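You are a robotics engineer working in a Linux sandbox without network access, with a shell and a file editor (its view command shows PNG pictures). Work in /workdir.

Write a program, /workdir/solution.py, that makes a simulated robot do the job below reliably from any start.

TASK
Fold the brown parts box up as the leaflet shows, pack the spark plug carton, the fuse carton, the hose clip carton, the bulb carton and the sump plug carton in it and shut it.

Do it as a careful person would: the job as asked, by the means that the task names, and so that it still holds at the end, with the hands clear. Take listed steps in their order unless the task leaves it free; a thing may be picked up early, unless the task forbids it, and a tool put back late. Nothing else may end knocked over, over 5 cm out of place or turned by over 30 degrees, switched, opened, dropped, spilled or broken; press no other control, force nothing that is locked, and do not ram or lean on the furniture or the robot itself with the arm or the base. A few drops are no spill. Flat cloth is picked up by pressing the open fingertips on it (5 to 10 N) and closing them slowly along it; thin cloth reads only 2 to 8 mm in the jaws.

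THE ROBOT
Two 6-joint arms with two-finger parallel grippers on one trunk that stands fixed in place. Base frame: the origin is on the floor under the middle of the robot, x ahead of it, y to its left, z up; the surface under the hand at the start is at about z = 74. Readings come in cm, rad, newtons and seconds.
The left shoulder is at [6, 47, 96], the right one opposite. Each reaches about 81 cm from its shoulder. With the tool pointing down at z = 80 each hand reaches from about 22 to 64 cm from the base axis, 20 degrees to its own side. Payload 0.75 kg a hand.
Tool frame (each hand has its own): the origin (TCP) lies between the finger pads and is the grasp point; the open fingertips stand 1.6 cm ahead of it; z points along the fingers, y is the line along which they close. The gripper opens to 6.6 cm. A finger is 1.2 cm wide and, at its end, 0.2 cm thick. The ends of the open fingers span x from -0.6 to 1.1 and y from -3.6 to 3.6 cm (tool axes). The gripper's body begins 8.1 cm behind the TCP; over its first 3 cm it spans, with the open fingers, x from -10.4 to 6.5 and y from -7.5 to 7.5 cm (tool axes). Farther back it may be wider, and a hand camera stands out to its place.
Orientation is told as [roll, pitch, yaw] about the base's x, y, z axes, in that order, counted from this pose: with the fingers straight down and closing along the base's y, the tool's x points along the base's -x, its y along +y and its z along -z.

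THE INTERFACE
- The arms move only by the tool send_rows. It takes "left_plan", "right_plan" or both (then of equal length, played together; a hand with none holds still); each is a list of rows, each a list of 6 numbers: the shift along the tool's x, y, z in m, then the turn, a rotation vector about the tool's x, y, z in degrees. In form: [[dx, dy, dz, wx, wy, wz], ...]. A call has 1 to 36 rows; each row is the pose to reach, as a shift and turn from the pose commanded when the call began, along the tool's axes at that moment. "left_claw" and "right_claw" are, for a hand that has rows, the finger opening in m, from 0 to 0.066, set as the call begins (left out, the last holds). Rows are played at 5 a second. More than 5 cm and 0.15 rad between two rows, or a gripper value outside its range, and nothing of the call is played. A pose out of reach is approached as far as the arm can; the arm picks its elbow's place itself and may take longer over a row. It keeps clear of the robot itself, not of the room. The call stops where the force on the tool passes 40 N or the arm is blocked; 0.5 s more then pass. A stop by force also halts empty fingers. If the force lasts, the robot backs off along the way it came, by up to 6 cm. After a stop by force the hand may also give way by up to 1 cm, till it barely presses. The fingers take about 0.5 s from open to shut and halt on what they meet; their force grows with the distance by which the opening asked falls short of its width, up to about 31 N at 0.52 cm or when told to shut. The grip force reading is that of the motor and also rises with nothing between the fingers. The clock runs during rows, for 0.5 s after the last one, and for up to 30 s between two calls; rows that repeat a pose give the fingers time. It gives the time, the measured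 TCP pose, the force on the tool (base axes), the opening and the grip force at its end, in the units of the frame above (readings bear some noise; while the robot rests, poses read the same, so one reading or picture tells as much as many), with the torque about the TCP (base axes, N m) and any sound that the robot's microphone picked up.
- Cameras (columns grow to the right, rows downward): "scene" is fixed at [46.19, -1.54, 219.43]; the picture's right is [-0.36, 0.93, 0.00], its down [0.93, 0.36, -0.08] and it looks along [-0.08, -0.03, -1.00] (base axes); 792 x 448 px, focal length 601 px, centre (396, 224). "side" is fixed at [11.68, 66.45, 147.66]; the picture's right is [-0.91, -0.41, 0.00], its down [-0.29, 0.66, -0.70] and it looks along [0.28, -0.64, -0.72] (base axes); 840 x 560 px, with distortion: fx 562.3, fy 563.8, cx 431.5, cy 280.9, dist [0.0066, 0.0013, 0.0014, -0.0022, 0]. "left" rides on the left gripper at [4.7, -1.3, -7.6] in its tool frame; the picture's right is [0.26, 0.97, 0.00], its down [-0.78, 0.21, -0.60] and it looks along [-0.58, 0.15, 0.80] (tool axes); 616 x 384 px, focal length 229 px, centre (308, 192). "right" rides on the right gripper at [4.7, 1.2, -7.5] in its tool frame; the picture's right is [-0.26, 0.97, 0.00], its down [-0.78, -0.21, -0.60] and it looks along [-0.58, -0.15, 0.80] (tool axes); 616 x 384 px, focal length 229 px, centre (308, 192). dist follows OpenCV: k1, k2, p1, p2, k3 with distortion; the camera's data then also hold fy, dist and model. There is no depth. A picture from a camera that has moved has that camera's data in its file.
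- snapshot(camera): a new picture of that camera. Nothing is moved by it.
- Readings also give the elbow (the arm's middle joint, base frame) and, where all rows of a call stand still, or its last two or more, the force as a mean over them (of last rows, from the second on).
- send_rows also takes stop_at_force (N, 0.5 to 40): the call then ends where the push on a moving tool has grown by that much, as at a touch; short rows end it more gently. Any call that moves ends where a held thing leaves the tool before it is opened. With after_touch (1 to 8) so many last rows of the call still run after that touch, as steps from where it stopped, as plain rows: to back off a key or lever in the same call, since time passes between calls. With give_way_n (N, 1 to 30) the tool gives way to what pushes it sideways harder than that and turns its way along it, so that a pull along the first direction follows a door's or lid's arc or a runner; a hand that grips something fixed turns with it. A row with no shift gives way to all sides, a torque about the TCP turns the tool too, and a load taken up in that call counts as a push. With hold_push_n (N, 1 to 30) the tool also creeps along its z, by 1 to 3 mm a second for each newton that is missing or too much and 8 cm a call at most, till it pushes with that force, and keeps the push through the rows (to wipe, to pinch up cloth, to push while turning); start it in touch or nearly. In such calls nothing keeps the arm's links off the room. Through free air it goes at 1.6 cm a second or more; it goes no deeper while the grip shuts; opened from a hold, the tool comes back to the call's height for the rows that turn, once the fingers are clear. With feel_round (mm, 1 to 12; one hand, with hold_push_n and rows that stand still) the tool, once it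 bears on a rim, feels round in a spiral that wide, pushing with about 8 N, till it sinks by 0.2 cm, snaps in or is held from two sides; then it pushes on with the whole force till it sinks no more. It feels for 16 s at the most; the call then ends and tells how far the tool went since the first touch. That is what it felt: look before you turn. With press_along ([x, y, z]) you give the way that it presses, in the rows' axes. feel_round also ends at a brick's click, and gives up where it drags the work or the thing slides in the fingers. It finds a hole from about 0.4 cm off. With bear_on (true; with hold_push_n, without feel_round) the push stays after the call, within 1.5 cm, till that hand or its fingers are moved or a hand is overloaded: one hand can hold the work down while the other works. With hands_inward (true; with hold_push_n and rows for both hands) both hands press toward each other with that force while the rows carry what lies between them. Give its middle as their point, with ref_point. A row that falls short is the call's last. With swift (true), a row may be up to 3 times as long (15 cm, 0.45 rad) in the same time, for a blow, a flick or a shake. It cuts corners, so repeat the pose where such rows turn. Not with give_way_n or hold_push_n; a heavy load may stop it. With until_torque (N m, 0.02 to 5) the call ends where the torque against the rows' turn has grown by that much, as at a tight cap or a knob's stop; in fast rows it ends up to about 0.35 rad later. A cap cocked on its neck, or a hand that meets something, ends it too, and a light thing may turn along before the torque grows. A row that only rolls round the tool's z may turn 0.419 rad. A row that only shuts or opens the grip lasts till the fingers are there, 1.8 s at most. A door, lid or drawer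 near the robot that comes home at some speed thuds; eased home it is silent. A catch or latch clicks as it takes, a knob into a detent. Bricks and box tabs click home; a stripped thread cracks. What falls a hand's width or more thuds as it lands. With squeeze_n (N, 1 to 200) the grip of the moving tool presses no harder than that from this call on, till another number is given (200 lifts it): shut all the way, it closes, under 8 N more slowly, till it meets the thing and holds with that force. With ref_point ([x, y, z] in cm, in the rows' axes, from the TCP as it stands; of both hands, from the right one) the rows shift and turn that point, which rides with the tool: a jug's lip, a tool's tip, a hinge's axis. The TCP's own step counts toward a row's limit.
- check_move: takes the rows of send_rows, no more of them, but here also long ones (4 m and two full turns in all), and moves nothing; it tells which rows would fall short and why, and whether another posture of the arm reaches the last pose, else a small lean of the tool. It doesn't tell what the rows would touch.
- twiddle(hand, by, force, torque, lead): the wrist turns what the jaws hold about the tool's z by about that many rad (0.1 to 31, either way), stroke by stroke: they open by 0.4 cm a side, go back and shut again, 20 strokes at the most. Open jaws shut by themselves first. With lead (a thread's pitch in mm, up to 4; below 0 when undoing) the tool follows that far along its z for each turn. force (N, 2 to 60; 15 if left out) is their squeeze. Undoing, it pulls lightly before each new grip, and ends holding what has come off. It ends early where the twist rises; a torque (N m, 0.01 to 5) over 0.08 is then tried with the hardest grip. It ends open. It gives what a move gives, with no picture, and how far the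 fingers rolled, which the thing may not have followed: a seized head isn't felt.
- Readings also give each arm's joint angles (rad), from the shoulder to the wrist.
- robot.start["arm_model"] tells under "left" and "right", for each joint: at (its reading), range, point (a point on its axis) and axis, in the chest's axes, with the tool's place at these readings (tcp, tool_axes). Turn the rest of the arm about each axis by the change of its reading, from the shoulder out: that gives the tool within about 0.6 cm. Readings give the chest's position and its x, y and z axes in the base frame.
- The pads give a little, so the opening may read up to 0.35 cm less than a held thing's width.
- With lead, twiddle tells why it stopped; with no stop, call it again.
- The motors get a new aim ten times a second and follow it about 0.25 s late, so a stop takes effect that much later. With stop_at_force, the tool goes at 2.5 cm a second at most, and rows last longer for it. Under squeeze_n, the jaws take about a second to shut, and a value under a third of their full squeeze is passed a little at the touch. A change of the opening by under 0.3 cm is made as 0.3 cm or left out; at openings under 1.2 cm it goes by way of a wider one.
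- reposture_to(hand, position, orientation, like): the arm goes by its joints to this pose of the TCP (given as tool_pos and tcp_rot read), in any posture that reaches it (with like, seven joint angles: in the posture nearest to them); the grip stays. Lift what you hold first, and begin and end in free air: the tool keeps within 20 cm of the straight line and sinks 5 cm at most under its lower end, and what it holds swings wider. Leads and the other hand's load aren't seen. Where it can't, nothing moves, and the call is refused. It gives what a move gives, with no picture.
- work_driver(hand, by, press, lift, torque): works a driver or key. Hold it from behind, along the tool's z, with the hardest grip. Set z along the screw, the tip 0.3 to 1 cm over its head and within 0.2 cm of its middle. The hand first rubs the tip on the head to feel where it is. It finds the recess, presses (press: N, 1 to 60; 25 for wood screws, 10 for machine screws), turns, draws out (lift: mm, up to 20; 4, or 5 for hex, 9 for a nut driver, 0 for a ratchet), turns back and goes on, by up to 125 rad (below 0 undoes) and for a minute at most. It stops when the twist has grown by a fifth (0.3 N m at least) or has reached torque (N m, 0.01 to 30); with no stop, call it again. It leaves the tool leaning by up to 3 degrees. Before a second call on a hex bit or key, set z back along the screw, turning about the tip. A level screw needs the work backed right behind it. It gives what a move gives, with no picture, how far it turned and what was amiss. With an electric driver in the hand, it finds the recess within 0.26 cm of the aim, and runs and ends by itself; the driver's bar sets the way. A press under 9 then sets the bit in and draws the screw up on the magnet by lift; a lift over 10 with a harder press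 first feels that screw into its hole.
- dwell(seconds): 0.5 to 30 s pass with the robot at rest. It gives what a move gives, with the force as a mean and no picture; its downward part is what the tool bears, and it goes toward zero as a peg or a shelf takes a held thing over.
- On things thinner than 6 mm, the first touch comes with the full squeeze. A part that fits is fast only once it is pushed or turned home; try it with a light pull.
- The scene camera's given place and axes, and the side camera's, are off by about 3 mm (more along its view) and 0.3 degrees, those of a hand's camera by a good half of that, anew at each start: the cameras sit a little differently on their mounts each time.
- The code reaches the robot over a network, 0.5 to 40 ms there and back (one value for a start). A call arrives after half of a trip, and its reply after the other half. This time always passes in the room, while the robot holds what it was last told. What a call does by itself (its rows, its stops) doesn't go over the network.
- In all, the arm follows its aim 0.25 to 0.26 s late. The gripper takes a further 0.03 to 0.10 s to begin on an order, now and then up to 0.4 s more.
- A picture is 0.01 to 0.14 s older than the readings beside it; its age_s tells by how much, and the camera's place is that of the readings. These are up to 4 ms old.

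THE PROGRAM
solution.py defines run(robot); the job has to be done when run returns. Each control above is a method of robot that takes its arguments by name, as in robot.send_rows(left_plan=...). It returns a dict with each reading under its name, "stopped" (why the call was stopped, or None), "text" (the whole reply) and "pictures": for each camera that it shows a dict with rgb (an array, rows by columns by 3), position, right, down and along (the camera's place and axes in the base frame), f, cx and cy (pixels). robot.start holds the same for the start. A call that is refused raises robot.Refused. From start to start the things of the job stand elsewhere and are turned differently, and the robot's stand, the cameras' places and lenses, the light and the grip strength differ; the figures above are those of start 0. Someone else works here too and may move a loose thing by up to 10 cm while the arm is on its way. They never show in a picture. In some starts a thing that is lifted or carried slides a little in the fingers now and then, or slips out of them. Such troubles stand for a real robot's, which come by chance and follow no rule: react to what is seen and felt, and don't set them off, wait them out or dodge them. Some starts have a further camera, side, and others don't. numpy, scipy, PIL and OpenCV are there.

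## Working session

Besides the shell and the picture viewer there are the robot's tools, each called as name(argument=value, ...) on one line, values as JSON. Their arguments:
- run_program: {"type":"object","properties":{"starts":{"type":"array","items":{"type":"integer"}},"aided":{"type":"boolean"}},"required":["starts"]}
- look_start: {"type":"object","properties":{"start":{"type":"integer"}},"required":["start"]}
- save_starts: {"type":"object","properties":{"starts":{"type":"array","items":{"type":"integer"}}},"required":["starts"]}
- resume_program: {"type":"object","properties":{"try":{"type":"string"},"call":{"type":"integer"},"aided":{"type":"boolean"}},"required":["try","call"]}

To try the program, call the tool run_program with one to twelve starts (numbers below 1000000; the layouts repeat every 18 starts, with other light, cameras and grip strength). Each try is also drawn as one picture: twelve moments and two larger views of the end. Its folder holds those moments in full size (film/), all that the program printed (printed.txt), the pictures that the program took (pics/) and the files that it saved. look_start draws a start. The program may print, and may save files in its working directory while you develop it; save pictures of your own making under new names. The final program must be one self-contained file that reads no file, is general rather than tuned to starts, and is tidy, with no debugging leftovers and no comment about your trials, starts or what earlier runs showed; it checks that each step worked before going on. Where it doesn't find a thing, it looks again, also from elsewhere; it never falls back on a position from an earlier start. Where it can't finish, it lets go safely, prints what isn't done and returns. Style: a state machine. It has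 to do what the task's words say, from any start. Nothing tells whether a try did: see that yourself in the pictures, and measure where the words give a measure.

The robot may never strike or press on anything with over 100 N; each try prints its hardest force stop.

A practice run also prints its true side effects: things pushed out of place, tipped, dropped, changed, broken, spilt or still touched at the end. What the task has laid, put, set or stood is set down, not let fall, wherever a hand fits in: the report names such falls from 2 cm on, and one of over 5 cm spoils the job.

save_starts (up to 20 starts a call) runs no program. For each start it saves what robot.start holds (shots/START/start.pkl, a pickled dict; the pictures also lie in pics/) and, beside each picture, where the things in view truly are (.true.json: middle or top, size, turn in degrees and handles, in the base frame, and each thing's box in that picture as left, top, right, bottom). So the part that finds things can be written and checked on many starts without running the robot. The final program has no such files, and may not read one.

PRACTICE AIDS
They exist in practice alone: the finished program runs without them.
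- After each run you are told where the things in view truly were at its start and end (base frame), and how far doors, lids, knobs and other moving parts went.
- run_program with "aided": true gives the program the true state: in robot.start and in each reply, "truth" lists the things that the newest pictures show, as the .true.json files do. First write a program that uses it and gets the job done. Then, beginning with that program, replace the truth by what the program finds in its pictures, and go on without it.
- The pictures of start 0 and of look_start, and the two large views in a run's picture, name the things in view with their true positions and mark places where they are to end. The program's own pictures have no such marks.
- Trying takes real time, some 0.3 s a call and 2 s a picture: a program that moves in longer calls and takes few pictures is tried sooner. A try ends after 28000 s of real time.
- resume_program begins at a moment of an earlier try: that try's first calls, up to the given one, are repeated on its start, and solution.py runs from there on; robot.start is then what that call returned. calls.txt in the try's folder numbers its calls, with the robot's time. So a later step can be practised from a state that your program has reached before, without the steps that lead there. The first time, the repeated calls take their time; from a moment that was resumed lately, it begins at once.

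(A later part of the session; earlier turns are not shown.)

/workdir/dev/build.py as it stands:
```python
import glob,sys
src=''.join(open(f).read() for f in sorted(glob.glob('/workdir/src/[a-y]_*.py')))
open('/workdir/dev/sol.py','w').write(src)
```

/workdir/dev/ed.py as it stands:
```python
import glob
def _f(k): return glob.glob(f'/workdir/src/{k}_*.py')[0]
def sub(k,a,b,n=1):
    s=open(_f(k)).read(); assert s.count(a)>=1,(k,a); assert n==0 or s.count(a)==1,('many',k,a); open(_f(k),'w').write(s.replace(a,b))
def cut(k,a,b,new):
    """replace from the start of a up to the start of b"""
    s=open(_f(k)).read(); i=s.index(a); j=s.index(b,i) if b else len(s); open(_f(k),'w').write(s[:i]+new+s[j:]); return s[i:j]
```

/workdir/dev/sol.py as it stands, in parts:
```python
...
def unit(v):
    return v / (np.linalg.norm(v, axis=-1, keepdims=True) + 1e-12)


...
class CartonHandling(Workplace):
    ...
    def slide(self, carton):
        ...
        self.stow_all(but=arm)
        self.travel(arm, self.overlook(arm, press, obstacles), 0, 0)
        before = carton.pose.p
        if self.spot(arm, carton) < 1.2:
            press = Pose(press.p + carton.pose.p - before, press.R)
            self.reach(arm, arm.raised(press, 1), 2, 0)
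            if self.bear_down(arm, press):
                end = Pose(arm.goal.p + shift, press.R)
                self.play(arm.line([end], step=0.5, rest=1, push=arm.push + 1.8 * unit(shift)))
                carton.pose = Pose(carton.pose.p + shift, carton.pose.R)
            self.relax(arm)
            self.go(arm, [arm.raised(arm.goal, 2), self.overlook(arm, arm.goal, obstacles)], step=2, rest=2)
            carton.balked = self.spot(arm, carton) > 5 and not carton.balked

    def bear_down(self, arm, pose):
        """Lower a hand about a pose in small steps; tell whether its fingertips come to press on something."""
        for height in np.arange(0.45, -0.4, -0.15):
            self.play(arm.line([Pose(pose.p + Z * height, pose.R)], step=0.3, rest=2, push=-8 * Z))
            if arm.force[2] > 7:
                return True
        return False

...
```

```bash
cd /workdir; cat src/g_job.py; sed -n 1,60p src/a_geometry.py
```

```text
# ---------------------------------------------------------------- the job

class State(Enum):
    SURVEY = 'find the blank and calibrate the arms'
    SIDES = 'fold the sides up'
    FRONT_EARS = 'turn the front ears in'
    FRONT_WALL = 'roll the front wall over the ears'
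    BACK_EARS = 'turn the back ears in'
    BACK_WALL = 'raise the back wall'
    WINGS = "fold the lid's wings in and crease its flap"
    PACK = 'pack the cartons'
    SHUT = 'shut the lid'
    DONE = 'take the hands away'


# The hinges that a step works on, with the range in which a failure may leave each.
UNSURE = {State.SIDES: {'side': (0, 111), 'front ear': (-51, 54)},
          State.FRONT_EARS: {'front ear': (-51, 120)},
          State.FRONT_WALL: {'front': (0, 93)},
          State.BACK_EARS: {'back ear': (-45, 120)},
          State.BACK_WALL: {'back': (0, 75), 'flap': (0, 60)},
          State.WINGS: {'back': (15, 75), 'wing': (0, 120), 'flap': (0, 120)},
          State.SHUT: {'back': (0, 93), 'lid': (0, 93)}}


class Job(Folding):
    """The state machine: each state does its step, checks it and names the next state."""

    TRIES = 4

    def __init__(self, robot):
        super().__init__(robot)
        self.troubled = False

    def run(self, state=State.SURVEY):
        failures = Counter()
        while state is not State.DONE:
            try:
                if self.troubled and state is not State.SURVEY:
                    self.take_stock(state)
                state, self.troubled = getattr(self, state.name.lower())(), False
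            except (Trouble, self.robot.Refused) as trouble:
                print(f'Could not {state.value}: {trouble}')
                self.troubled = True
                attempt = state, len(self.packed), self.carrying is None
                failures[attempt] += 1
                self.come_clear()
                if failures[attempt] >= self.TRIES:
                    steps = list(State)
                    print('Not done:', '; '.join(step.value for step in steps[steps.index(state):-1]))
                    return
        print('The box is folded, packed and shut.')

    def come_clear(self):
        """Ease off, let go of whatever is held, and take both hands away."""
        for arm in self.arms:
            try:
                if self.carrying and self.carrying[0] is arm:
                    self.put_back()
                self.play(arm.line([arm.goal], push=NO_PUSH, rest=2))
                if arm.gap > 0.05:
                    self.play(arm.line([arm.goal], claw=min(arm.gap + 2.5, OPEN), rest=2))
                if arm.goal.p[2] < TABLE + 20:
                    self.draw_back(arm, 6)
                    self.rise(arm, 6)
            except (Trouble, self.robot.Refused) as trouble:
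                print(f'Could not free the {arm.name} hand: {trouble}')
        for arm in self.arms:
            try:
                self.stow(arm)
            except (Trouble, self.robot.Refused) as trouble:
                print(f'Could not stow the {arm.name} hand: {trouble}')

    def take_stock(self, state):
        """Find everything anew after a failure, with the folds that the failed step may have changed."""
        self.look()
        self.find_cartons()
        self.stand_by(self.front)
        self.look({hinge: span for hinge in HINGES for name, span in UNSURE.get(state, {}).items()
                   if hinge in (name, sided(name, 1), sided(name, -1))})

    def keep_box_at(self, place):
        """Slide the box back if it has strayed; after a failure, even if by little."""
        self.bring_box_to(place, 0.9 if self.troubled else 1.6)

    def overbend(self, hinge, crease, top, low, aim, most=168):
        """Crease a hinge until it rests at no less than an angle, farther over each time if there is room."""
        for _ in range(3):
            if self.box.angle[hinge] >= low:
                return
            crease(top)
            top = min(top + max(0, aim - self.box.angle[hinge]) / 0.6, top + 15, most)
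        if self.box.angle[hinge] < low - 6:
            raise Trouble(f'the {hinge} springs back to {self.box.angle[hinge]:.0f} degrees')

    def survey(self):
        for arm in self.arms:
            self.reposture(arm, vec(20, 66 * arm.side, 104))
        self.scene_pose = None
        self.find_blank()
        self.calibrate_on_blank()
        self.find_cartons()
        return State.SIDES

    def sides(self):
        self.bring_box_to(FOLDING_PLACE)
        self.hold_down(self.rear, 2.5)
        for side in (1, -1):
            self.stand_by(self.front)
            if self.box.angle[sided('side', side)] < 50:
                self.raise_side(side)
            self.overbend(sided('side', side), partial(self.crease_side, side), 150, 84, 92)
        self.let_go(self.rear)
        return State.FRONT_EARS

    def front_ears(self):
        self.bring_box_to(FOLDING_PLACE)
        self.hold_down(self.rear, 15)
        for side in (-1, 1):
            self.overbend(sided('front ear', side), partial(self.turn_front_ear, side), 151, 79, 88)
        self.swing(self.front, self.tool((0, -19, 11), lean(12, -Y)), claw=4.6)
        self.let_go(self.rear)
        return State.FRONT_WALL

    def front_wall(self):
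        self.bring_box_to(FOLDING_PLACE)
        self.hold_down(self.rear, 2.5)
        if self.box.angle['inner'] < 40:
            self.raise_front()
        self.roll_front()
        self.clamp_front()
        self.latch_front()
        sprung = dict(self.box.angle)
        self.box.angle.update(zip(FRONT_CHAIN, (90, 90, 90)))
        if self.look({'front': (35, 95)})['front'] < 80:
            self.box.angle = sprung
            raise Trouble('the tabs do not hold')
        return State.BACK_EARS

    def back_ears(self):
        self.keep_box_at(FOLDING_PLACE)
        self.reach(self.front, self.on_wall_top(-6, 7), 4, 0, 0.4)
        self.press_wall_top(22)
        for side in (1, -1):
            self.overbend(sided('back ear', side), partial(self.sweep_back_ear, side), 156, 86, 95)
        self.stand_by(self.rear)
        self.let_go(self.front, 5)
        return State.BACK_WALL

    def back_wall(self):
        self.look()
        self.bring_box_to(PACKING_PLACE)
        if self.box.angle['back'] < 25:
            self.hold_down(self.front, 15.5, 38)
            edge = self.start_panel(self.rear, Edge(vec(0, 26.49, 0), Y, 4.51, X, X, 6.4, 7, 9), ['flap'], 48, 0.8)
            self.let_go(self.front)
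            self.hold_down(self.front, 0, 22)
            self.raise_back(edge.root[2])
            self.let_go(self.front)
        if self.look({'back': (0, 75), 'lid': (-15, 30)}, self.rear)['back'] < 25:
            raise Trouble('the back wall stays down')
        return State.WINGS

    def wings(self):
        self.keep_box_at(PACKING_PLACE)
        self.hold_down(self.front, 0.5, 28)
        for side in (-1, 1):
            wing = sided('wing', side)
            self.overbend(wing, partial(self.turn_wing, side), 112, 52, 62)
            self.overbend(wing, partial(self.iron_wing, side), 158, 86, 94)
            self.stand_by(self.rear)
        self.overbend('flap', self.crease_flap, 122, 56, 72, most=122)  # beyond that, the hands would meet
        self.let_go(self.front, 12)
        return State.PACK

    def pack(self):
        for carton in self.cartons:
            if carton not in self.packed:
                self.pack_carton(carton)
        return State.SHUT

    def shut(self):
        self.stow_all(but=self.front)
        self.sweep_lid()
        self.tuck_flap()
        self.press_lid()
        self.stand_by(self.front)
        lid = self.look({'lid': (60, 96)}, self.front)['lid']
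        self.stow(*self.arms)
        if lid < 78 or self.cartons_show():
            raise Trouble('the lid does not stay shut')
        return State.DONE


def run(robot):
    Job(robot).run()
"""Fold the parts box, pack the five cartons and shut the lid.

Lengths are in cm, forces in N, hinge and tool angles in degrees, joint angles in rad.
"""
import copy
import math
import re
from collections import Counter, namedtuple
from enum import Enum
from functools import partial
from itertools import product

import cv2
import numpy as np
from scipy.optimize import least_squares
from scipy.spatial import cKDTree
from scipy.spatial.transform import Rotation

TABLE = 74.0
PLATFORM_EDGE, PLATFORM_TOP = 18.0, 83.3  # the robot's own deck, which stands above the bench's near edge
HANDS = ('left', 'right')
X, Y, Z = np.eye(3)


class Trouble(Exception):
    """A step did not work out; it may be tried again."""


# ---------------------------------------------------------------- geometry

Pose = namedtuple('Pose', 'p R')


def vec(*values):
    return np.array(values, float)


def unit(v):
    return v / (np.linalg.norm(v, axis=-1, keepdims=True) + 1e-12)


def dot(a, b):
    return (a * b).sum(-1)


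def cos(degrees):
    return math.cos(math.radians(degrees))


def sin(degrees):
    return math.sin(math.radians(degrees))


def wrap(rad):
    return (rad + math.pi) % (2 * math.pi) - math.pi


def rot(rotvec):
    """Rotation matrix of a rotation vector in rad."""
    return cv2.Rodrigues(np.asarray(rotvec, float))[0]
```

```bash
cd /workdir/dev; python - <<'E'
from ed import *
sub('e', "push=arm.push + 1.8 * unit(shift)))", "push=1.8 * unit(shift) - 10 * Z))")
sub('e', '"""Lower a hand about a pose in small steps; tell whether its fingertips come to press on something."""',
         '"""Lower a hand to a pose, or a little past it, till its fingertips press on something; tell if they do."""')
E
python build.py; awk 'length>120' sol.py; grep -n "print(\|open(\|truth\|TODO\|debug\|pickle" sol.py; grep -n "#" sol.py | grep -i "start\|run\b\|trial\|try\|layout"; python -m pyflakes sol.py 2>/dev/null; cd ..; cp dev/sol.py solution.py; cp dev/sol.py dev/sol_096.py; cp -r src dev/src_096; python -c "import solution; print('ok')"; diff dev/sol_093.py solution.py
```

```text
1893:                print(f'Could not {state.value}: {trouble}')
1900:                    print('Not done:', '; '.join(step.value for step in steps[steps.index(state):-1]))
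1902:        print('The box is folded, packed and shut.')
1917:                print(f'Could not free the {arm.name} hand: {trouble}')
1922:                print(f'Could not stow the {arm.name} hand: {trouble}')
29:# ---------------------------------------------------------------- geometry
ok
1322,1325c1322,1324
<             self.go(arm, [press], step=0.3)
<             self.play(arm.line([press], rest=2, push=-8 * Z))
<             if arm.pose.p[2] > press.p[2] - 0.8:
<                 self.play(arm.line([Pose(press.p + shift, press.R)], step=0.5, rest=1, push=1.8 * unit(shift) - 8 * Z))
---
>             if self.bear_down(arm, press):
>                 end = Pose(arm.goal.p + shift, press.R)
>                 self.play(arm.line([end], step=0.5, rest=1, push=1.8 * unit(shift) - 10 * Z))
1329a1329,1336
> 
>     def bear_down(self, arm, pose):
>         """Lower a hand to a pose, or a little past it, till its fingertips press on something; tell if they do."""
>         for height in np.arange(0.45, -0.4, -0.15):
>             self.play(arm.line([Pose(pose.p + Z * height, pose.R)], step=0.3, rest=2, push=-8 * Z))
>             if arm.force[2] > 7:
>                 return True
>         return False
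```

run_program(starts=[99,100,101,102,104,105,106,107,108,109,112,121])

```text
start 99: the program ran to its end; ended at 1051 s after 629 calls; force stops 0; side effects: none; picture: runs/096_start99/film.png
truly, at the start (base frame, cm): brown parts box middle [43.3, 3.7, 74.1], turned 171.0 degrees; spark plug carton middle [26.3, 44.3, 75.1], turned 0.0 degrees; brown parts box inside top [43.3, 3.6, 74.3], turned 171.0 degrees; fuse carton middle [36.9, 43.5, 75.0], turned 117.0 degrees; hose clip carton middle [42.2, 33.8, 75.2], turned 141.0 degrees; bulb carton middle [50.1, -31.8, 75.1], turned 116.0 degrees; sump plug carton middle [65.7, -33.5, 75.1], turned 178.0 degrees; brown parts box right back ear middle [29.2, -4.3, 74.1], turned to 0.0 degrees (shut 90.0, open 0.0); brown parts box right lid wing middle [28.8, -14.3, 74.1], turned to 0.0 degrees (shut 90.0, open 0.0); brown parts box back wall middle [41.8, -6.2, 74.1], turned to -0.0 degrees (shut 90.0, open 0.0); brown parts box lid middle [40.4, -15.7, 74.1], turned to -0.0 degrees (shut 90.0, open 0.0); brown parts box right side middle [30.6, 5.6, 74.1], turned to 0.0 degrees (shut 90.0, open 0.0); brown parts box lid flap middle [39.1, -24.7, 74.1], turned to 0.0 degrees (shut 90.0, open 0.0); brown parts box right front ear middle [32.1, 15.5, 74.1], turned to -0.0 degrees (shut 90.0, open 0.0); brown parts box inner wall middle [45.7, 19.6, 74.1], turned to -0.0 degrees (shut 90.0, open 0.0); brown parts box left lid wing middle [51.9, -17.7, 74.1], turned to 0.0 degrees (shut 90.0, open 0.0)
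truly, at the end (base frame, cm): brown parts box middle [36.0, 1.8, 74.1], turned -178.0 degrees; spark plug carton middle [39.9, 4.8, 75.4], turned 3.0 degrees; brown parts box inside top [36.0, 1.7, 74.3], turned -178.0 degrees; fuse carton middle [31.2, 4.3, 75.3], turned -177.0 degrees; hose clip carton middle [36.5, -1.1, 75.5], turned 94.0 degrees; bulb carton middle [40.9, -1.0, 75.4], turned -88.0 degrees; sump plug carton middle [31.2, -1.5, 75.4], turned -87.0 degrees; amber lens middle [37.8, 76.2, 75.9], turned -90.0 degrees; clear lens middle [37.8, 85.9, 75.9], turned -90.0 degrees; chrome bezel middle [48.8, 84.6, 76.0], turned -90.0 degrees; red lens middle [37.8, 95.6, 75.9], turned -90.0 degrees
truly, parts that move: brown parts box right back ear turns from 90 (shut) to 0 (open) degrees: 0 at the start, -56.1 to 164 on the way, 97 at the end; brown parts box right lid wing turns from 90 (shut) to 0 (open) degrees: 0 at the start, 0 to 153 on the way, 91 at the end; brown parts box back wall turns from 90 (shut) to 0 (open) degrees: -0 at the start, -1.7 to 90.6 on the way, 88.3 at the end; brown parts box lid turns from 90 (shut) to 0 (open) degrees: -0 at the start, -1.5 to 94.6 on the way, 94.6 at the end; brown parts box right side turns from 90 (shut) to 0 (open) degrees: 0 at the start, 0 to 154.1 on the way, 90.2 at the end; brown parts box lid flap turns from 90 (shut) to 0 (open) degrees: 0 at the start, -20.2 to 120.5 on the way, 85.1 at the end; brown parts box right front ear turns from 90 (shut) to 0 (open) degrees: -0 at the start, -56.1 to 150.9 on the way, 89.6 at the end; brown parts box inner wall turns from 90 (shut) to 0 (open) degrees: -0 at the start, -0.1 to 139.9 on the way, 88 at the end
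The box is folded, packed and shut.

start 100: the program ran to its end; ended at 1032 s after 610 calls; force stops 0; side effects: none; picture: runs/096_start100/film.png
truly, at the start (base frame, cm): brown parts box middle [42.6, 4.8, 74.1], turned -174.0 degrees; spark plug carton middle [31.6, 30.9, 75.1], turned 39.0 degrees; brown parts box inside top [42.6, 4.7, 74.3], turned -174.0 degrees; fuse carton middle [64.3, 34.3, 75.0], turned 89.0 degrees; hose clip carton middle [35.3, 41.6, 75.2], turned 37.0 degrees; bulb carton middle [25.8, -39.1, 75.1], turned -57.0 degrees; sump plug carton middle [53.7, -40.7, 75.1], turned 44.0 degrees; brown parts box right back ear middle [30.9, -6.5, 74.1], turned to 0.0 degrees (shut 90.0, open 0.0); brown parts box right lid wing middle [33.1, -16.2, 74.1], turned to 0.0 degrees (shut 90.0, open 0.0); brown parts box back wall middle [43.7, -5.2, 74.1], turned to -0.0 degrees (shut 90.0, open 0.0); brown parts box lid middle [44.7, -14.7, 74.1], turned to -0.0 degrees (shut 90.0, open 0.0); brown parts box right side middle [29.9, 3.5, 74.1], turned to 0.0 degrees (shut 90.0, open 0.0); brown parts box lid flap middle [45.7, -23.7, 74.1], turned to 0.0 degrees (shut 90.0, open 0.0); brown parts box right front ear middle [28.8, 13.4, 74.1], turned to -0.0 degrees (shut 90.0, open 0.0); brown parts box inner wall middle [40.9, 20.8, 74.1], turned to -0.0 degrees (shut 90.0, open 0.0); brown parts box wall top middle [41.2, 17.8, 74.1], turned to -0.0 degrees (shut 90.0, open 0.0)
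truly, at the end (base frame, cm): brown parts box middle [35.8, 2.3, 74.1], turned -180.0 degrees; spark plug carton middle [39.7, 5.1, 75.4], turned 0.0 degrees; brown parts box inside top [35.8, 2.1, 74.3], turned -180.0 degrees; fuse carton middle [31.0, 4.8, 75.3], turned 0.0 degrees; hose clip carton middle [35.9, -0.6, 75.5], turned -90.0 degrees; bulb carton middle [40.8, -0.4, 75.4], turned -90.0 degrees; sump plug carton middle [30.6, -0.3, 75.4], turned 90.0 degrees; amber lens middle [37.8, 76.2, 75.9], turned -90.0 degrees; clear lens middle [37.8, 85.9, 75.9], turned -90.0 degrees; chrome bezel middle [48.8, 84.6, 76.0], turned -90.0 degrees; red lens middle [37.8, 95.6, 75.9], turned -90.0 degrees; bezel rest middle [48.8, 84.6, 74.8], turned -90.0 degrees
truly, parts that move: brown parts box right back ear turns from 90 (shut) to 0 (open) degrees: 0 at the start, -54.8 to 168 on the way, 99.4 at the end; brown parts box right lid wing turns from 90 (shut) to 0 (open) degrees: 0 at the start, 0 to 153.2 on the way, 90.7 at the end; brown parts box back wall turns from 90 (shut) to 0 (open) degrees: -0 at the start, -2.3 to 90.6 on the way, 89 at the end; brown parts box lid turns from 90 (shut) to 0 (open) degrees: -0 at the start, -1.7 to 94.7 on the way, 94.7 at the end; brown parts box right side turns from 90 (shut) to 0 (open) degrees: 0 at the start, 0 to 153.7 on the way, 90.3 at the end; brown parts box lid flap turns from 90 (shut) to 0 (open) degrees: 0 at the start, -19.8 to 120.8 on the way, 85.1 at the end; brown parts box right front ear turns from 90 (shut) to 0 (open) degrees: -0 at the start, -54.8 to 150.8 on the way, 89.6 at the end; brown parts box inner wall turns from 90 (shut) to 0 (open) degrees: -0 at the start, -0.1 to 140.4 on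 the way, 88 at the end
The box is folded, packed and shut.

start 101: the program ran to its end; ended at 1157 s after 716 calls; force stops 0; side effects: none; picture: runs/096_start101/film.png
truly, at the start (base frame, cm): brown parts box middle [45.1, 1.1, 74.1], turned 159.0 degrees; spark plug carton middle [42.7, 37.9, 75.1], turned -79.0 degrees; brown parts box inside top [45.1, 0.9, 74.3], turned 159.0 degrees; fuse carton middle [59.9, 24.8, 75.0], turned -13.0 degrees; hose clip carton middle [41.3, 27.8, 75.2], turned 66.0 degrees; bulb carton middle [30.1, -39.8, 75.1], turned -54.0 degrees; sump plug carton middle [51.5, -33.4, 75.1], turned -175.0 degrees; brown parts box lid middle [38.2, -17.3, 74.1], turned to 0.0 degrees (shut 90.0, open 0.0); brown parts box back wall middle [41.6, -8.3, 74.1], turned to -0.0 degrees (shut 90.0, open 0.0); brown parts box lid flap middle [35.0, -25.8, 74.1], turned to 0.0 degrees (shut 90.0, open 0.0); brown parts box right lid wing middle [27.1, -13.4, 74.1], turned to 0.0 degrees (shut 90.0, open 0.0); brown parts box left lid wing middle [49.0, -21.7, 74.1], turned to 0.0 degrees (shut 90.0, open 0.0); brown parts box right back ear middle [29.6, -3.8, 74.1], turned to 0.0 degrees (shut 90.0, open 0.0); brown parts box left back ear middle [53.6, -12.8, 74.1], turned to 0.0 degrees (shut 90.0, open 0.0); brown parts box right side middle [33.2, 5.6, 74.1], turned to 0.0 degrees (shut 90.0, open 0.0); brown parts box left side middle [57.1, -3.5, 74.1], turned to 0.0 degrees (shut 90.0, open 0.0)
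truly, at the end (base frame, cm): brown parts box middle [36.5, 1.9, 74.1], turned -179.0 degrees; spark plug carton middle [40.8, 4.7, 75.4], turned 0.0 degrees; brown parts box inside top [36.5, 1.7, 74.3], turned -179.0 degrees; hose clip carton middle [36.7, -1.4, 76.0], turned 90.0 degrees; bulb carton middle [41.9, -0.6, 75.4], turned 91.0 degrees; sump plug carton middle [31.6, -0.7, 75.4], turned -89.0 degrees; amber lens middle [32.8, 71.2, 75.9], turned -90.0 degrees; clear lens middle [32.8, 80.9, 75.9], turned -90.0 degrees; chrome bezel middle [43.8, 79.6, 76.0], turned -90.0 degrees; red lens middle [32.8, 90.6, 75.9], turned -90.0 degrees; bezel rest middle [43.8, 79.6, 74.8], turned -90.0 degrees
truly, parts that move: brown parts box lid turns from 90 (shut) to 0 (open) degrees: 0 at the start, -1.5 to 93.9 on the way, 93.6 at the end; brown parts box back wall turns from 90 (shut) to 0 (open) degrees: -0 at the start, -1.9 to 90.6 on the way, 88.9 at the end; brown parts box lid flap turns from 90 (shut) to 0 (open) degrees: 0 at the start, -20.1 to 121.3 on the way, 86.2 at the end; brown parts box right lid wing turns from 90 (shut) to 0 (open) degrees: 0 at the start, 0 to 153.8 on the way, 91.3 at the end; brown parts box left lid wing turns from 90 (shut) to 0 (open) degrees: 0 at the start, 0 to 154.6 on the way, 91.9 at the end; brown parts box right back ear turns from 90 (shut) to 0 (open) degrees: 0 at the start, -59.5 to 164.2 on the way, 97 at the end; brown parts box left back ear turns from 90 (shut) to 0 (open) degrees: 0 at the start, -37.6 to 159.2 on the way, 95 at the end; brown parts box right side turns from 90 (shut) to 0 (open) degrees: 0 at the start, 0 to 155.1 on the way, 90.1 at the end
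The box is folded, packed and shut.

start 102: the program ran to its end; ended at 1125 s after 687 calls; force stops 0; side effects: none; picture: runs/096_start102/film.png
truly, at the start (base frame, cm): brown parts box middle [39.5, 0.4, 74.1], turned -160.0 degrees; spark plug carton middle [38.8, 42.1, 75.1], turned 33.0 degrees; brown parts box inside top [39.5, 0.2, 74.3], turned -160.0 degrees; fuse carton middle [44.3, 29.7, 75.0], turned -91.0 degrees; hose clip carton middle [59.1, 25.3, 75.2], turned -107.0 degrees; bulb carton middle [37.6, -34.4, 75.1], turned 115.0 degrees; sump plug carton middle [37.9, -42.5, 75.1], turned -158.0 degrees; brown parts box wall top middle [34.9, 12.6, 74.1], turned to -0.0 degrees (shut 90.0, open 0.0); brown parts box inner wall middle [33.9, 15.4, 74.1], turned to -0.0 degrees (shut 90.0, open 0.0); brown parts box front wall middle [35.9, 9.8, 74.1], turned to -0.0 degrees (shut 90.0, open 0.0); brown parts box left front ear middle [48.0, 14.2, 74.1], turned to -0.0 degrees (shut 90.0, open 0.0); brown parts box right back ear middle [30.9, -13.5, 74.1], turned to 0.0 degrees (shut 90.0, open 0.0); brown parts box left side middle [51.5, 4.9, 74.1], turned to 0.0 degrees (shut 90.0, open 0.0); brown parts box right front ear middle [24.0, 5.3, 74.1], turned to -0.0 degrees (shut 90.0, open 0.0); brown parts box right side middle [27.4, -4.1, 74.1], turned to 0.0 degrees (shut 90.0, open 0.0); brown parts box right lid wing middle [35.4, -22.4, 74.1], turned to 0.0 degrees (shut 90.0, open 0.0)
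truly, at the end (base frame, cm): brown parts box middle [35.7, 1.8, 74.1], turned -180.0 degrees; spark plug carton middle [39.9, 4.6, 75.4], turned 0.0 degrees; fuse carton middle [31.1, 4.3, 75.3], turned 0.0 degrees; hose clip carton middle [35.8, -1.4, 75.5], turned -90.0 degrees; bulb carton middle [40.6, -0.9, 75.4], turned -90.0 degrees; sump plug carton middle [30.7, -0.9, 75.4], turned -90.0 degrees; amber lens middle [37.8, 76.2, 75.9], turned -90.0 degrees; clear lens middle [37.8, 85.9, 75.9], turned -90.0 degrees; chrome bezel middle [48.8, 84.6, 76.0], turned -90.0 degrees; red lens middle [37.8, 95.6, 75.9], turned -90.0 degrees
truly, parts that move: brown parts box wall top turns from 90 (shut) to 0 (open) degrees: -0 at the start, -0.5 to 95 on the way, 91.5 at the end; brown parts box inner wall turns from 90 (shut) to 0 (open) degrees: -0 at the start, -0.2 to 140.7 on the way, 87.7 at the end; brown parts box front wall turns from 90 (shut) to 0 (open) degrees: -0 at the start, -0 to 90.6 on the way, 89.5 at the end; brown parts box left front ear turns from 90 (shut) to 0 (open) degrees: -0 at the start, -71.9 to 150 on the way, 89.6 at the end; brown parts box right back ear turns from 90 (shut) to 0 (open) degrees: 0 at the start, -58.7 to 166.5 on the way, 98.7 at the end; brown parts box left side turns from 90 (shut) to 0 (open) degrees: 0 at the start, 0 to 159 on the way, 90.5 at the end; brown parts box right front ear turns from 90 (shut) to 0 (open) degrees: -0 at the start, -58.7 to 150.7 on the way, 89.6 at the end; brown parts box right side turns from 90 (shut) to 0 (open) degrees: 0 at the start, 0 to 154.9 on the way, 90.3 at the end
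The box is folded, packed and shut.

start 104: the program ran to its end; ended at 1158 s after 711 calls; force stops 1, the hardest at 40 N; side effects: none; picture: runs/096_start104/film.png
truly, at the start (base frame, cm): brown parts box middle [35.1, -3.8, 74.1], turned 145.0 degrees; spark plug carton middle [29.3, 34.5, 75.1], turned -163.0 degrees; brown parts box inside top [35.0, -4.0, 74.3], turned 145.0 degrees; fuse carton middle [32.2, 22.2, 75.0], turned 117.0 degrees; hose clip carton middle [56.1, 22.1, 75.2], turned 164.0 degrees; bulb carton middle [35.2, -42.4, 75.1], turned 135.0 degrees; sump plug carton middle [56.4, -46.1, 75.1], turned 38.0 degrees; brown parts box left back ear middle [39.8, -19.4, 74.1], turned to 0.0 degrees (shut 90.0, open 0.0); brown parts box left lid wing middle [33.2, -26.9, 74.1], turned to 0.0 degrees (shut 90.0, open 0.0); brown parts box left side middle [45.6, -11.2, 74.1], turned to 0.0 degrees (shut 90.0, open 0.0); brown parts box back wall middle [29.3, -12.1, 74.1], turned to -0.0 degrees (shut 90.0, open 0.0); brown parts box right front ear middle [30.4, 11.7, 74.1], turned to -0.0 degrees (shut 90.0, open 0.0); brown parts box lid middle [23.8, -19.9, 74.1], turned to -0.0 degrees (shut 90.0, open 0.0); brown parts box front wall middle [40.9, 4.4, 74.1], turned to -0.0 degrees (shut 90.0, open 0.0); brown parts box wall top middle [42.6, 6.9, 74.1], turned to -0.0 degrees (shut 90.0, open 0.0); brown parts box inner wall middle [44.3, 9.3, 74.1], turned to -0.0 degrees (shut 90.0, open 0.0)
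truly, at the end (base frame, cm): brown parts box middle [35.6, 2.1, 74.1], turned 180.0 degrees; spark plug carton middle [39.5, 4.9, 75.4], turned -180.0 degrees; brown parts box inside top [35.6, 1.9, 74.3], turned 180.0 degrees; fuse carton middle [30.9, 4.7, 75.3], turned 180.0 degrees; hose clip carton middle [35.7, -0.6, 75.5], turned 88.0 degrees; bulb carton middle [40.5, -0.8, 75.4], turned -90.0 degrees; sump plug carton middle [30.5, -0.2, 75.4], turned 90.0 degrees; amber lens middle [37.8, 66.2, 75.9], turned -90.0 degrees; clear lens middle [37.8, 75.9, 75.9], turned -90.0 degrees; red lens middle [37.8, 85.6, 75.9], turned -90.0 degrees; chrome bezel middle [48.8, 74.6, 76.0], turned -90.0 degrees; bezel rest middle [48.8, 74.6, 74.8], turned -90.0 degrees
truly, parts that move: brown parts box left back ear turns from 90 (shut) to 0 (open) degrees: 0 at the start, -54 to 154.7 on the way, 91.4 at the end; brown parts box left lid wing turns from 90 (shut) to 0 (open) degrees: 0 at the start, 0 to 156.8 on the way, 93.3 at the end; brown parts box left side turns from 90 (shut) to 0 (open) degrees: 0 at the start, 0 to 153.7 on the way, 90.3 at the end; brown parts box back wall turns from 90 (shut) to 0 (open) degrees: -0 at the start, -1 to 90.5 on the way, 87.9 at the end; brown parts box right front ear turns from 90 (shut) to 0 (open) degrees: -0 at the start, -57.2 to 150.6 on the way, 89.6 at the end; brown parts box lid turns from 90 (shut) to 0 (open) degrees: -0 at the start, -0.1 to 94.8 on the way, 94.7 at the end; brown parts box front wall turns from 90 (shut) to 0 (open) degrees: -0 at the start, -0 to 90.6 on the way, 89.5 at the end; brown parts box wall top turns from 90 (shut) to 0 (open) degrees: -0 at the start, -0.4 to 94.3 on the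 way, 91.6 at the end
Could not fold the sides up: stopped in row 1 (right hand): the force on the tool passed its limit at 40 N (the readings are from after the stop); the commanded pose is now the measured one
The box is folded, packed and shut.

start 105: the program ran to its end; ended at 1133 s after 687 calls; force stops 0; side effects: none; picture: runs/096_start105/film.png
truly, at the start (base frame, cm): brown parts box middle [44.2, 5.6, 74.1], turned 171.0 degrees; spark plug carton middle [38.7, 34.1, 75.1], turned -120.0 degrees; brown parts box inside top [44.2, 5.4, 74.3], turned 171.0 degrees; fuse carton middle [25.4, 27.9, 75.0], turned 162.0 degrees; hose clip carton middle [45.3, 48.1, 75.2], turned 133.0 degrees; bulb carton middle [25.6, -28.0, 75.1], turned 14.0 degrees; sump plug carton middle [58.5, -28.8, 75.1], turned 2.0 degrees; brown parts box right back ear middle [30.0, -2.3, 74.1], turned to 0.0 degrees (shut 90.0, open 0.0); brown parts box back wall middle [42.6, -4.3, 74.1], turned to -0.0 degrees (shut 90.0, open 0.0); brown parts box right lid wing middle [29.5, -12.2, 74.1], turned to 0.0 degrees (shut 90.0, open 0.0); brown parts box lid middle [41.1, -13.8, 74.1], turned to 0.0 degrees (shut 90.0, open 0.0); brown parts box right side middle [31.6, 7.6, 74.1], turned to 0.0 degrees (shut 90.0, open 0.0); brown parts box inner wall middle [46.8, 21.4, 74.1], turned to -0.0 degrees (shut 90.0, open 0.0); brown parts box wall top middle [46.3, 18.5, 74.1], turned to -0.0 degrees (shut 90.0, open 0.0); brown parts box right front ear middle [33.2, 17.5, 74.1], turned to -0.0 degrees (shut 90.0, open 0.0); brown parts box front wall middle [45.8, 15.6, 74.1], turned to -0.0 degrees (shut 90.0, open 0.0)
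truly, at the end (base frame, cm): brown parts box middle [35.7, 1.7, 74.1], turned 180.0 degrees; spark plug carton middle [39.5, 4.6, 75.4], turned 180.0 degrees; brown parts box inside top [35.7, 1.5, 74.3], turned 180.0 degrees; fuse carton middle [30.9, 4.2, 75.3], turned 0.0 degrees; hose clip carton middle [35.6, -1.5, 75.5], turned 90.0 degrees; bulb carton middle [40.4, -0.9, 75.4], turned 91.0 degrees; sump plug carton middle [30.5, -0.9, 75.4], turned 90.0 degrees; amber lens middle [37.8, 76.2, 75.9], turned -90.0 degrees; clear lens middle [37.8, 85.9, 75.9], turned -90.0 degrees
truly, parts that move: brown parts box right back ear turns from 90 (shut) to 0 (open) degrees: 0 at the start, -60.1 to 169.6 on the way, 100.4 at the end; brown parts box back wall turns from 90 (shut) to 0 (open) degrees: -0 at the start, -2.6 to 90.5 on the way, 88 at the end; brown parts box right lid wing turns from 90 (shut) to 0 (open) degrees: 0 at the start, 0 to 152.5 on the way, 90.5 at the end; brown parts box lid turns from 90 (shut) to 0 (open) degrees: 0 at the start, -0.2 to 94.5 on the way, 94.5 at the end; brown parts box right side turns from 90 (shut) to 0 (open) degrees: 0 at the start, 0 to 155.3 on the way, 90.4 at the end; brown parts box inner wall turns from 90 (shut) to 0 (open) degrees: -0 at the start, -0.2 to 140.4 on the way, 89.9 at the end; brown parts box wall top turns from 90 (shut) to 0 (open) degrees: -0 at the start, -0.5 to 94 on the way, 89.3 at the end; brown parts box right front ear turns from 90 (shut) to 0 (open) degrees: -0 at the start, -59.1 to 150.6 on the way, 89.6 at the end
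The box is folded, packed and shut.

start 106: the program ran to its end; ended at 1115 s after 680 calls; force stops 0; side effects: none; picture: runs/096_start106/film.png
truly, at the start (base frame, cm): brown parts box middle [41.2, 6.2, 74.1], turned 162.0 degrees; spark plug carton middle [36.1, 35.3, 75.1], turned -131.0 degrees; brown parts box inside top [41.1, 6.1, 74.3], turned 162.0 degrees; fuse carton middle [25.1, 29.9, 75.0], turned -62.0 degrees; hose clip carton middle [49.1, 33.7, 75.2], turned -102.0 degrees; bulb carton middle [29.6, -40.0, 75.1], turned 147.0 degrees; sump plug carton middle [46.3, -32.6, 75.1], turned 28.0 degrees; brown parts box lid middle [35.2, -12.4, 74.1], turned to 0.0 degrees (shut 90.0, open 0.0); brown parts box right front ear middle [32.1, 19.7, 74.1], turned to -0.0 degrees (shut 90.0, open 0.0); brown parts box back wall middle [38.1, -3.4, 74.1], turned to -0.0 degrees (shut 90.0, open 0.0); brown parts box front wall middle [44.3, 15.8, 74.1], turned to -0.0 degrees (shut 90.0, open 0.0); brown parts box wall top middle [45.2, 18.7, 74.1], turned to -0.0 degrees (shut 90.0, open 0.0); brown parts box right lid wing middle [23.9, -9.2, 74.1], turned to 0.0 degrees (shut 90.0, open 0.0); brown parts box inner wall middle [46.1, 21.5, 74.1], turned to -0.0 degrees (shut 90.0, open 0.0); brown parts box lid flap middle [32.4, -21.1, 74.1], turned to 0.0 degrees (shut 90.0, open 0.0); brown parts box right side middle [29.0, 10.2, 74.1], turned to 0.0 degrees (shut 90.0, open 0.0)
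truly, at the end (base frame, cm): brown parts box middle [35.3, 1.9, 74.1], turned -179.0 degrees; spark plug carton middle [39.0, 4.7, 75.4], turned -180.0 degrees; brown parts box inside top [35.3, 1.7, 74.3], turned -179.0 degrees; fuse carton middle [30.6, 4.2, 75.3], turned 0.0 degrees; hose clip carton middle [35.1, -1.0, 75.5], turned -90.0 degrees; bulb carton middle [40.0, -0.8, 75.4], turned -89.0 degrees; sump plug carton middle [30.2, -1.0, 75.4], turned 91.0 degrees; amber lens middle [37.8, 76.2, 75.9], turned -90.0 degrees; clear lens middle [37.8, 85.9, 75.9], turned -90.0 degrees; chrome bezel middle [48.8, 84.6, 76.0], turned -90.0 degrees; red lens middle [37.8, 95.6, 75.9], turned -90.0 degrees
truly, parts that move: brown parts box lid turns from 90 (shut) to 0 (open) degrees: 0 at the start, -0.2 to 94.8 on the way, 94.8 at the end; brown parts box right front ear turns from 90 (shut) to 0 (open) degrees: -0 at the start, -57.1 to 151.2 on the way, 89.6 at the end; brown parts box back wall turns from 90 (shut) to 0 (open) degrees: -0 at the start, -4.3 to 90.5 on the way, 88.4 at the end; brown parts box front wall turns from 90 (shut) to 0 (open) degrees: -0 at the start, -0 to 90.6 on the way, 89.5 at the end; brown parts box wall top turns from 90 (shut) to 0 (open) degrees: -0 at the start, -0.4 to 94 on the way, 91.2 at the end; brown parts box right lid wing turns from 90 (shut) to 0 (open) degrees: 0 at the start, 0 to 151.3 on the way, 90.2 at the end; brown parts box inner wall turns from 90 (shut) to 0 (open) degrees: -0 at the start, -0.1 to 138.6 on the way, 88.1 at the end; brown parts box lid flap turns from 90 (shut) to 0 (open) degrees: 0 at the start, -22.4 to 118.8 on the way, 84.9 at the end
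The box is folded, packed and shut.

start 107: the program ran to its end; ended at 357 s after 211 calls; force stops 0; side effects: none; picture: runs/096_start107/film.png
truly, at the start (base frame, cm): brown parts box middle [40.2, -10.6, 74.1], turned -15.0 degrees; spark plug carton middle [26.4, 24.5, 75.1], turned -52.0 degrees; brown parts box inside top [40.2, -10.5, 74.3], turned -15.0 degrees; fuse carton middle [37.0, 37.9, 75.0], turned -91.0 degrees; hose clip carton middle [50.4, 33.4, 75.2], turned 43.0 degrees; bulb carton middle [24.9, -32.1, 75.1], turned 50.0 degrees; sump plug carton middle [47.7, -42.2, 75.1], turned 120.0 degrees; brown parts box left lid wing middle [34.2, 11.7, 74.1], turned to 0.0 degrees (shut 90.0, open 0.0); brown parts box left back ear middle [30.5, 2.4, 74.1], turned to 0.0 degrees (shut 90.0, open 0.0); brown parts box lid middle [45.4, 8.3, 74.1], turned to 0.0 degrees (shut 90.0, open 0.0); brown parts box lid flap middle [47.9, 17.1, 74.1], turned to 0.0 degrees (shut 90.0, open 0.0); brown parts box left side middle [27.8, -7.2, 74.1], turned to 0.0 degrees (shut 90.0, open 0.0); brown parts box left front ear middle [25.2, -16.8, 74.1], turned to -0.0 degrees (shut 90.0, open 0.0); brown parts box front wall middle [37.5, -20.3, 74.1], turned to -0.0 degrees (shut 90.0, open 0.0); brown parts box back wall middle [42.9, -0.9, 74.1], turned to -0.0 degrees (shut 90.0, open 0.0); brown parts box wall top middle [36.7, -23.2, 74.1], turned to -0.0 degrees (shut 90.0, open 0.0)
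truly, at the end (base frame, cm): brown parts box middle [40.7, -3.9, 74.1], turned -2.0 degrees; spark plug carton middle [27.6, 37.8, 75.1], turned -90.0 degrees; brown parts box inside top [40.7, -3.7, 74.3], turned -2.0 degrees; fuse carton middle [37.0, 37.9, 75.0], turned -91.0 degrees; hose clip carton middle [50.4, 33.4, 75.2], turned 43.0 degrees; bulb carton middle [24.9, -32.1, 75.1], turned 50.0 degrees; sump plug carton middle [47.7, -42.2, 75.1], turned 120.0 degrees; amber lens middle [37.8, 66.2, 75.9], turned -90.0 degrees; red lens middle [37.8, 85.6, 75.9], turned -90.0 degrees; chrome bezel middle [48.8, 74.6, 76.0], turned -90.0 degrees; bezel rest middle [48.8, 74.6, 74.8], turned -90.0 degrees
truly, parts that move: brown parts box left lid wing turns from 90 (shut) to 0 (open) degrees: 0 at the start, 0 to 0.3 on the way, 0.3 at the end; brown parts box left back ear turns from 90 (shut) to 0 (open) degrees: 0 at the start, 0 to 0.1 on the way, 0.1 at the end; brown parts box lid turns from 90 (shut) to 0 (open) degrees: 0 at the start, 0 to 0 on the way, 0 at the end; brown parts box lid flap turns from 90 (shut) to 0 (open) degrees: 0 at the start, 0 to 0.2 on the way, 0.2 at the end; brown parts box left side turns from 90 (shut) to 0 (open) degrees: 0 at the start, 0 to 0.1 on the way, 0.1 at the end; brown parts box left front ear turns from 90 (shut) to 0 (open) degrees: -0 at the start, -0 to -0 on the way, -0 at the end; brown parts box front wall turns from 90 (shut) to 0 (open) degrees: -0 at the start, -0 to -0 on the way, 0 at the end; brown parts box back wall turns from 90 (shut) to 0 (open) degrees: -0 at the start, -0 to 0.1 on the way, 0 at the end
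Could not fold the sides up: stopped in row 6 (left hand): the held thing left the tool; the commanded pose is now the measured one
Could not fold the sides up: the fingers missed the near front ear
Could not fold the sides up: the fingers missed the near front ear
Could not fold the sides up: the fingers missed the near front ear
Could not fold the sides up: the fingers missed the near front ear
Not done: fold the sides up; turn the front ears in; roll the front wall over the ears; turn the back ears in; raise the back wall; fold the lid's wings in and crease its flap; pack the cartons; shut the lid

start 108: the program ran to its end; ended at 1172 s after 712 calls; force stops 0; side effects: none; picture: runs/096_start108/film.png
truly, at the start (base frame, cm): brown parts box middle [35.1, 8.7, 74.1], turned -168.0 degrees; spark plug carton middle [30.4, 39.1, 75.1], turned -17.0 degrees; brown parts box inside top [35.2, 8.5, 74.3], turned -168.0 degrees; fuse carton middle [55.8, 24.0, 75.0], turned 50.0 degrees; hose clip carton middle [42.0, 37.2, 75.2], turned 148.0 degrees; bulb carton middle [53.6, -29.9, 75.1], turned -71.0 degrees; sump plug carton middle [38.5, -46.0, 75.1], turned -159.0 degrees; brown parts box left front ear middle [45.6, 21.1, 74.1], turned to -0.0 degrees (shut 90.0, open 0.0); brown parts box wall top middle [32.4, 21.5, 74.1], turned to -0.0 degrees (shut 90.0, open 0.0); brown parts box front wall middle [33.0, 18.5, 74.1], turned to -0.0 degrees (shut 90.0, open 0.0); brown parts box inner wall middle [31.8, 24.3, 74.1], turned to -0.0 degrees (shut 90.0, open 0.0); brown parts box lid middle [39.2, -10.5, 74.1], turned to -0.0 degrees (shut 90.0, open 0.0); brown parts box back wall middle [37.2, -1.2, 74.1], turned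 to -0.0 degrees (shut 90.0, open 0.0); brown parts box left side middle [47.7, 11.3, 74.1], turned to 0.0 degrees (shut 90.0, open 0.0); brown parts box right lid wing middle [27.8, -13.3, 74.1], turned to 0.0 degrees (shut 90.0, open 0.0); brown parts box right back ear middle [24.7, -3.8, 74.1], turned to 0.0 degrees (shut 90.0, open 0.0)
truly, at the end (base frame, cm): brown parts box middle [36.3, 1.4, 74.1], turned 179.0 degrees; spark plug carton middle [40.3, 4.2, 75.4], turned -2.0 degrees; brown parts box inside top [36.3, 1.2, 74.3], turned 179.0 degrees; fuse carton middle [31.5, 4.0, 75.3], turned -2.0 degrees; hose clip carton middle [36.2, -1.6, 75.5], turned 88.0 degrees; bulb carton middle [41.3, -1.1, 75.4], turned -91.0 degrees; sump plug carton middle [31.2, -1.1, 75.4], turned -91.0 degrees; amber lens middle [37.8, 76.2, 75.9], turned -90.0 degrees; clear lens middle [37.8, 85.9, 75.9], turned -90.0 degrees; chrome bezel middle [48.8, 84.6, 76.0], turned -90.0 degrees; bezel rest middle [48.8, 84.6, 74.8], turned -90.0 degrees
truly, parts that move: brown parts box left front ear turns from 90 (shut) to 0 (open) degrees: -0 at the start, -69.9 to 149 on the way, 89.6 at the end; brown parts box wall top turns from 90 (shut) to 0 (open) degrees: -0 at the start, -0.4 to 94.9 on the way, 91.3 at the end; brown parts box front wall turns from 90 (shut) to 0 (open) degrees: -0 at the start, -0 to 90.5 on the way, 89.5 at the end; brown parts box inner wall turns from 90 (shut) to 0 (open) degrees: -0 at the start, -0.1 to 139.8 on the way, 87.9 at the end; brown parts box lid turns from 90 (shut) to 0 (open) degrees: -0 at the start, -0.2 to 94.9 on the way, 94.9 at the end; brown parts box back wall turns from 90 (shut) to 0 (open) degrees: -0 at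 the start, -3.5 to 90.6 on the way, 87.8 at the end; brown parts box left side turns from 90 (shut) to 0 (open) degrees: 0 at the start, 0 to 158.9 on the way, 90.1 at the end; brown parts box right lid wing turns from 90 (shut) to 0 (open) degrees: 0 at the start, 0 to 153.9 on the way, 91.3 at the end
The box is folded, packed and shut.

start 109: the program ran to its end; ended at 1142 s after 697 calls; force stops 0; side effects: none; picture: runs/096_start109/film.png
truly, at the start (base frame, cm): brown parts box middle [36.6, 5.7, 74.1], turned 161.0 degrees; spark plug carton middle [25.6, 29.8, 75.1], turned -7.0 degrees; brown parts box inside top [36.6, 5.5, 74.3], turned 161.0 degrees; fuse carton middle [59.8, 26.0, 75.0], turned 2.0 degrees; hose clip carton middle [41.5, 34.2, 75.2], turned -71.0 degrees; bulb carton middle [38.1, -35.9, 75.1], turned 110.0 degrees; sump plug carton middle [46.0, -34.4, 75.1], turned -59.0 degrees; brown parts box lid middle [30.1, -12.8, 74.1], turned to -0.0 degrees (shut 90.0, open 0.0); brown parts box back wall middle [33.3, -3.8, 74.1], turned to -0.0 degrees (shut 90.0, open 0.0); brown parts box left lid wing middle [41.0, -17.0, 74.1], turned to 0.0 degrees (shut 90.0, open 0.0); brown parts box left back ear middle [45.4, -8.0, 74.1], turned to 0.0 degrees (shut 90.0, open 0.0); brown parts box lid flap middle [27.1, -21.4, 74.1], turned to 0.0 degrees (shut 90.0, open 0.0); brown parts box right lid wing middle [19.0, -9.3, 74.1], turned to 0.0 degrees (shut 90.0, open 0.0); brown parts box right back ear middle [21.2, 0.5, 74.1], turned to 0.0 degrees (shut 90.0, open 0.0); brown parts box left side middle [48.7, 1.4, 74.1], turned to 0.0 degrees (shut 90.0, open 0.0); brown parts box inner wall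 middle [41.9, 20.8, 74.1], turned to -0.0 degrees (shut 90.0, open 0.0)
truly, at the end (base frame, cm): brown parts box middle [35.9, 1.5, 74.1], turned -179.0 degrees; spark plug carton middle [39.4, 4.4, 75.4], turned -179.0 degrees; brown parts box inside top [35.9, 1.4, 74.3], turned -179.0 degrees; fuse carton middle [30.8, 3.9, 75.3], turned 2.0 degrees; hose clip carton middle [35.8, -1.4, 75.5], turned -89.0 degrees; bulb carton middle [40.9, -1.3, 75.4], turned -89.0 degrees; sump plug carton middle [30.8, -1.1, 75.4], turned 92.0 degrees; amber lens middle [37.8, 76.2, 75.9], turned -90.0 degrees; clear lens middle [37.8, 85.9, 75.9], turned -90.0 degrees; chrome bezel middle [48.8, 84.6, 76.0], turned -90.0 degrees
truly, parts that move: brown parts box lid turns from 90 (shut) to 0 (open) degrees: -0 at the start, -1.5 to 94.2 on the way, 94.2 at the end; brown parts box back wall turns from 90 (shut) to 0 (open) degrees: -0 at the start, -1.8 to 90.6 on the way, 89.3 at the end; brown parts box left lid wing turns from 90 (shut) to 0 (open) degrees: 0 at the start, 0 to 154.8 on the way, 89.6 at the end; brown parts box left back ear turns from 90 (shut) to 0 (open) degrees: 0 at the start, -71.4 to 155.4 on the way, 92.4 at the end; brown parts box lid flap turns from 90 (shut) to 0 (open) degrees: 0 at the start, -18.9 to 121 on the way, 85.6 at the end; brown parts box right lid wing turns from 90 (shut) to 0 (open) degrees: 0 at the start, 0 to 153.3 on the way, 90.9 at the end; brown parts box right back ear turns from 90 (shut) to 0 (open) degrees: 0 at the start, -44.3 to 168.6 on the way, 99.8 at the end; brown parts box left side turns from 90 (shut) to 0 (open) degrees: 0 at the start, 0 to 158.8 on the way, 90.7 at the end
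The box is folded, packed and shut.

start 112: the program ran to its end; ended at 1052 s after 665 calls; force stops 0; side effects: none; picture: runs/096_start112/film.png
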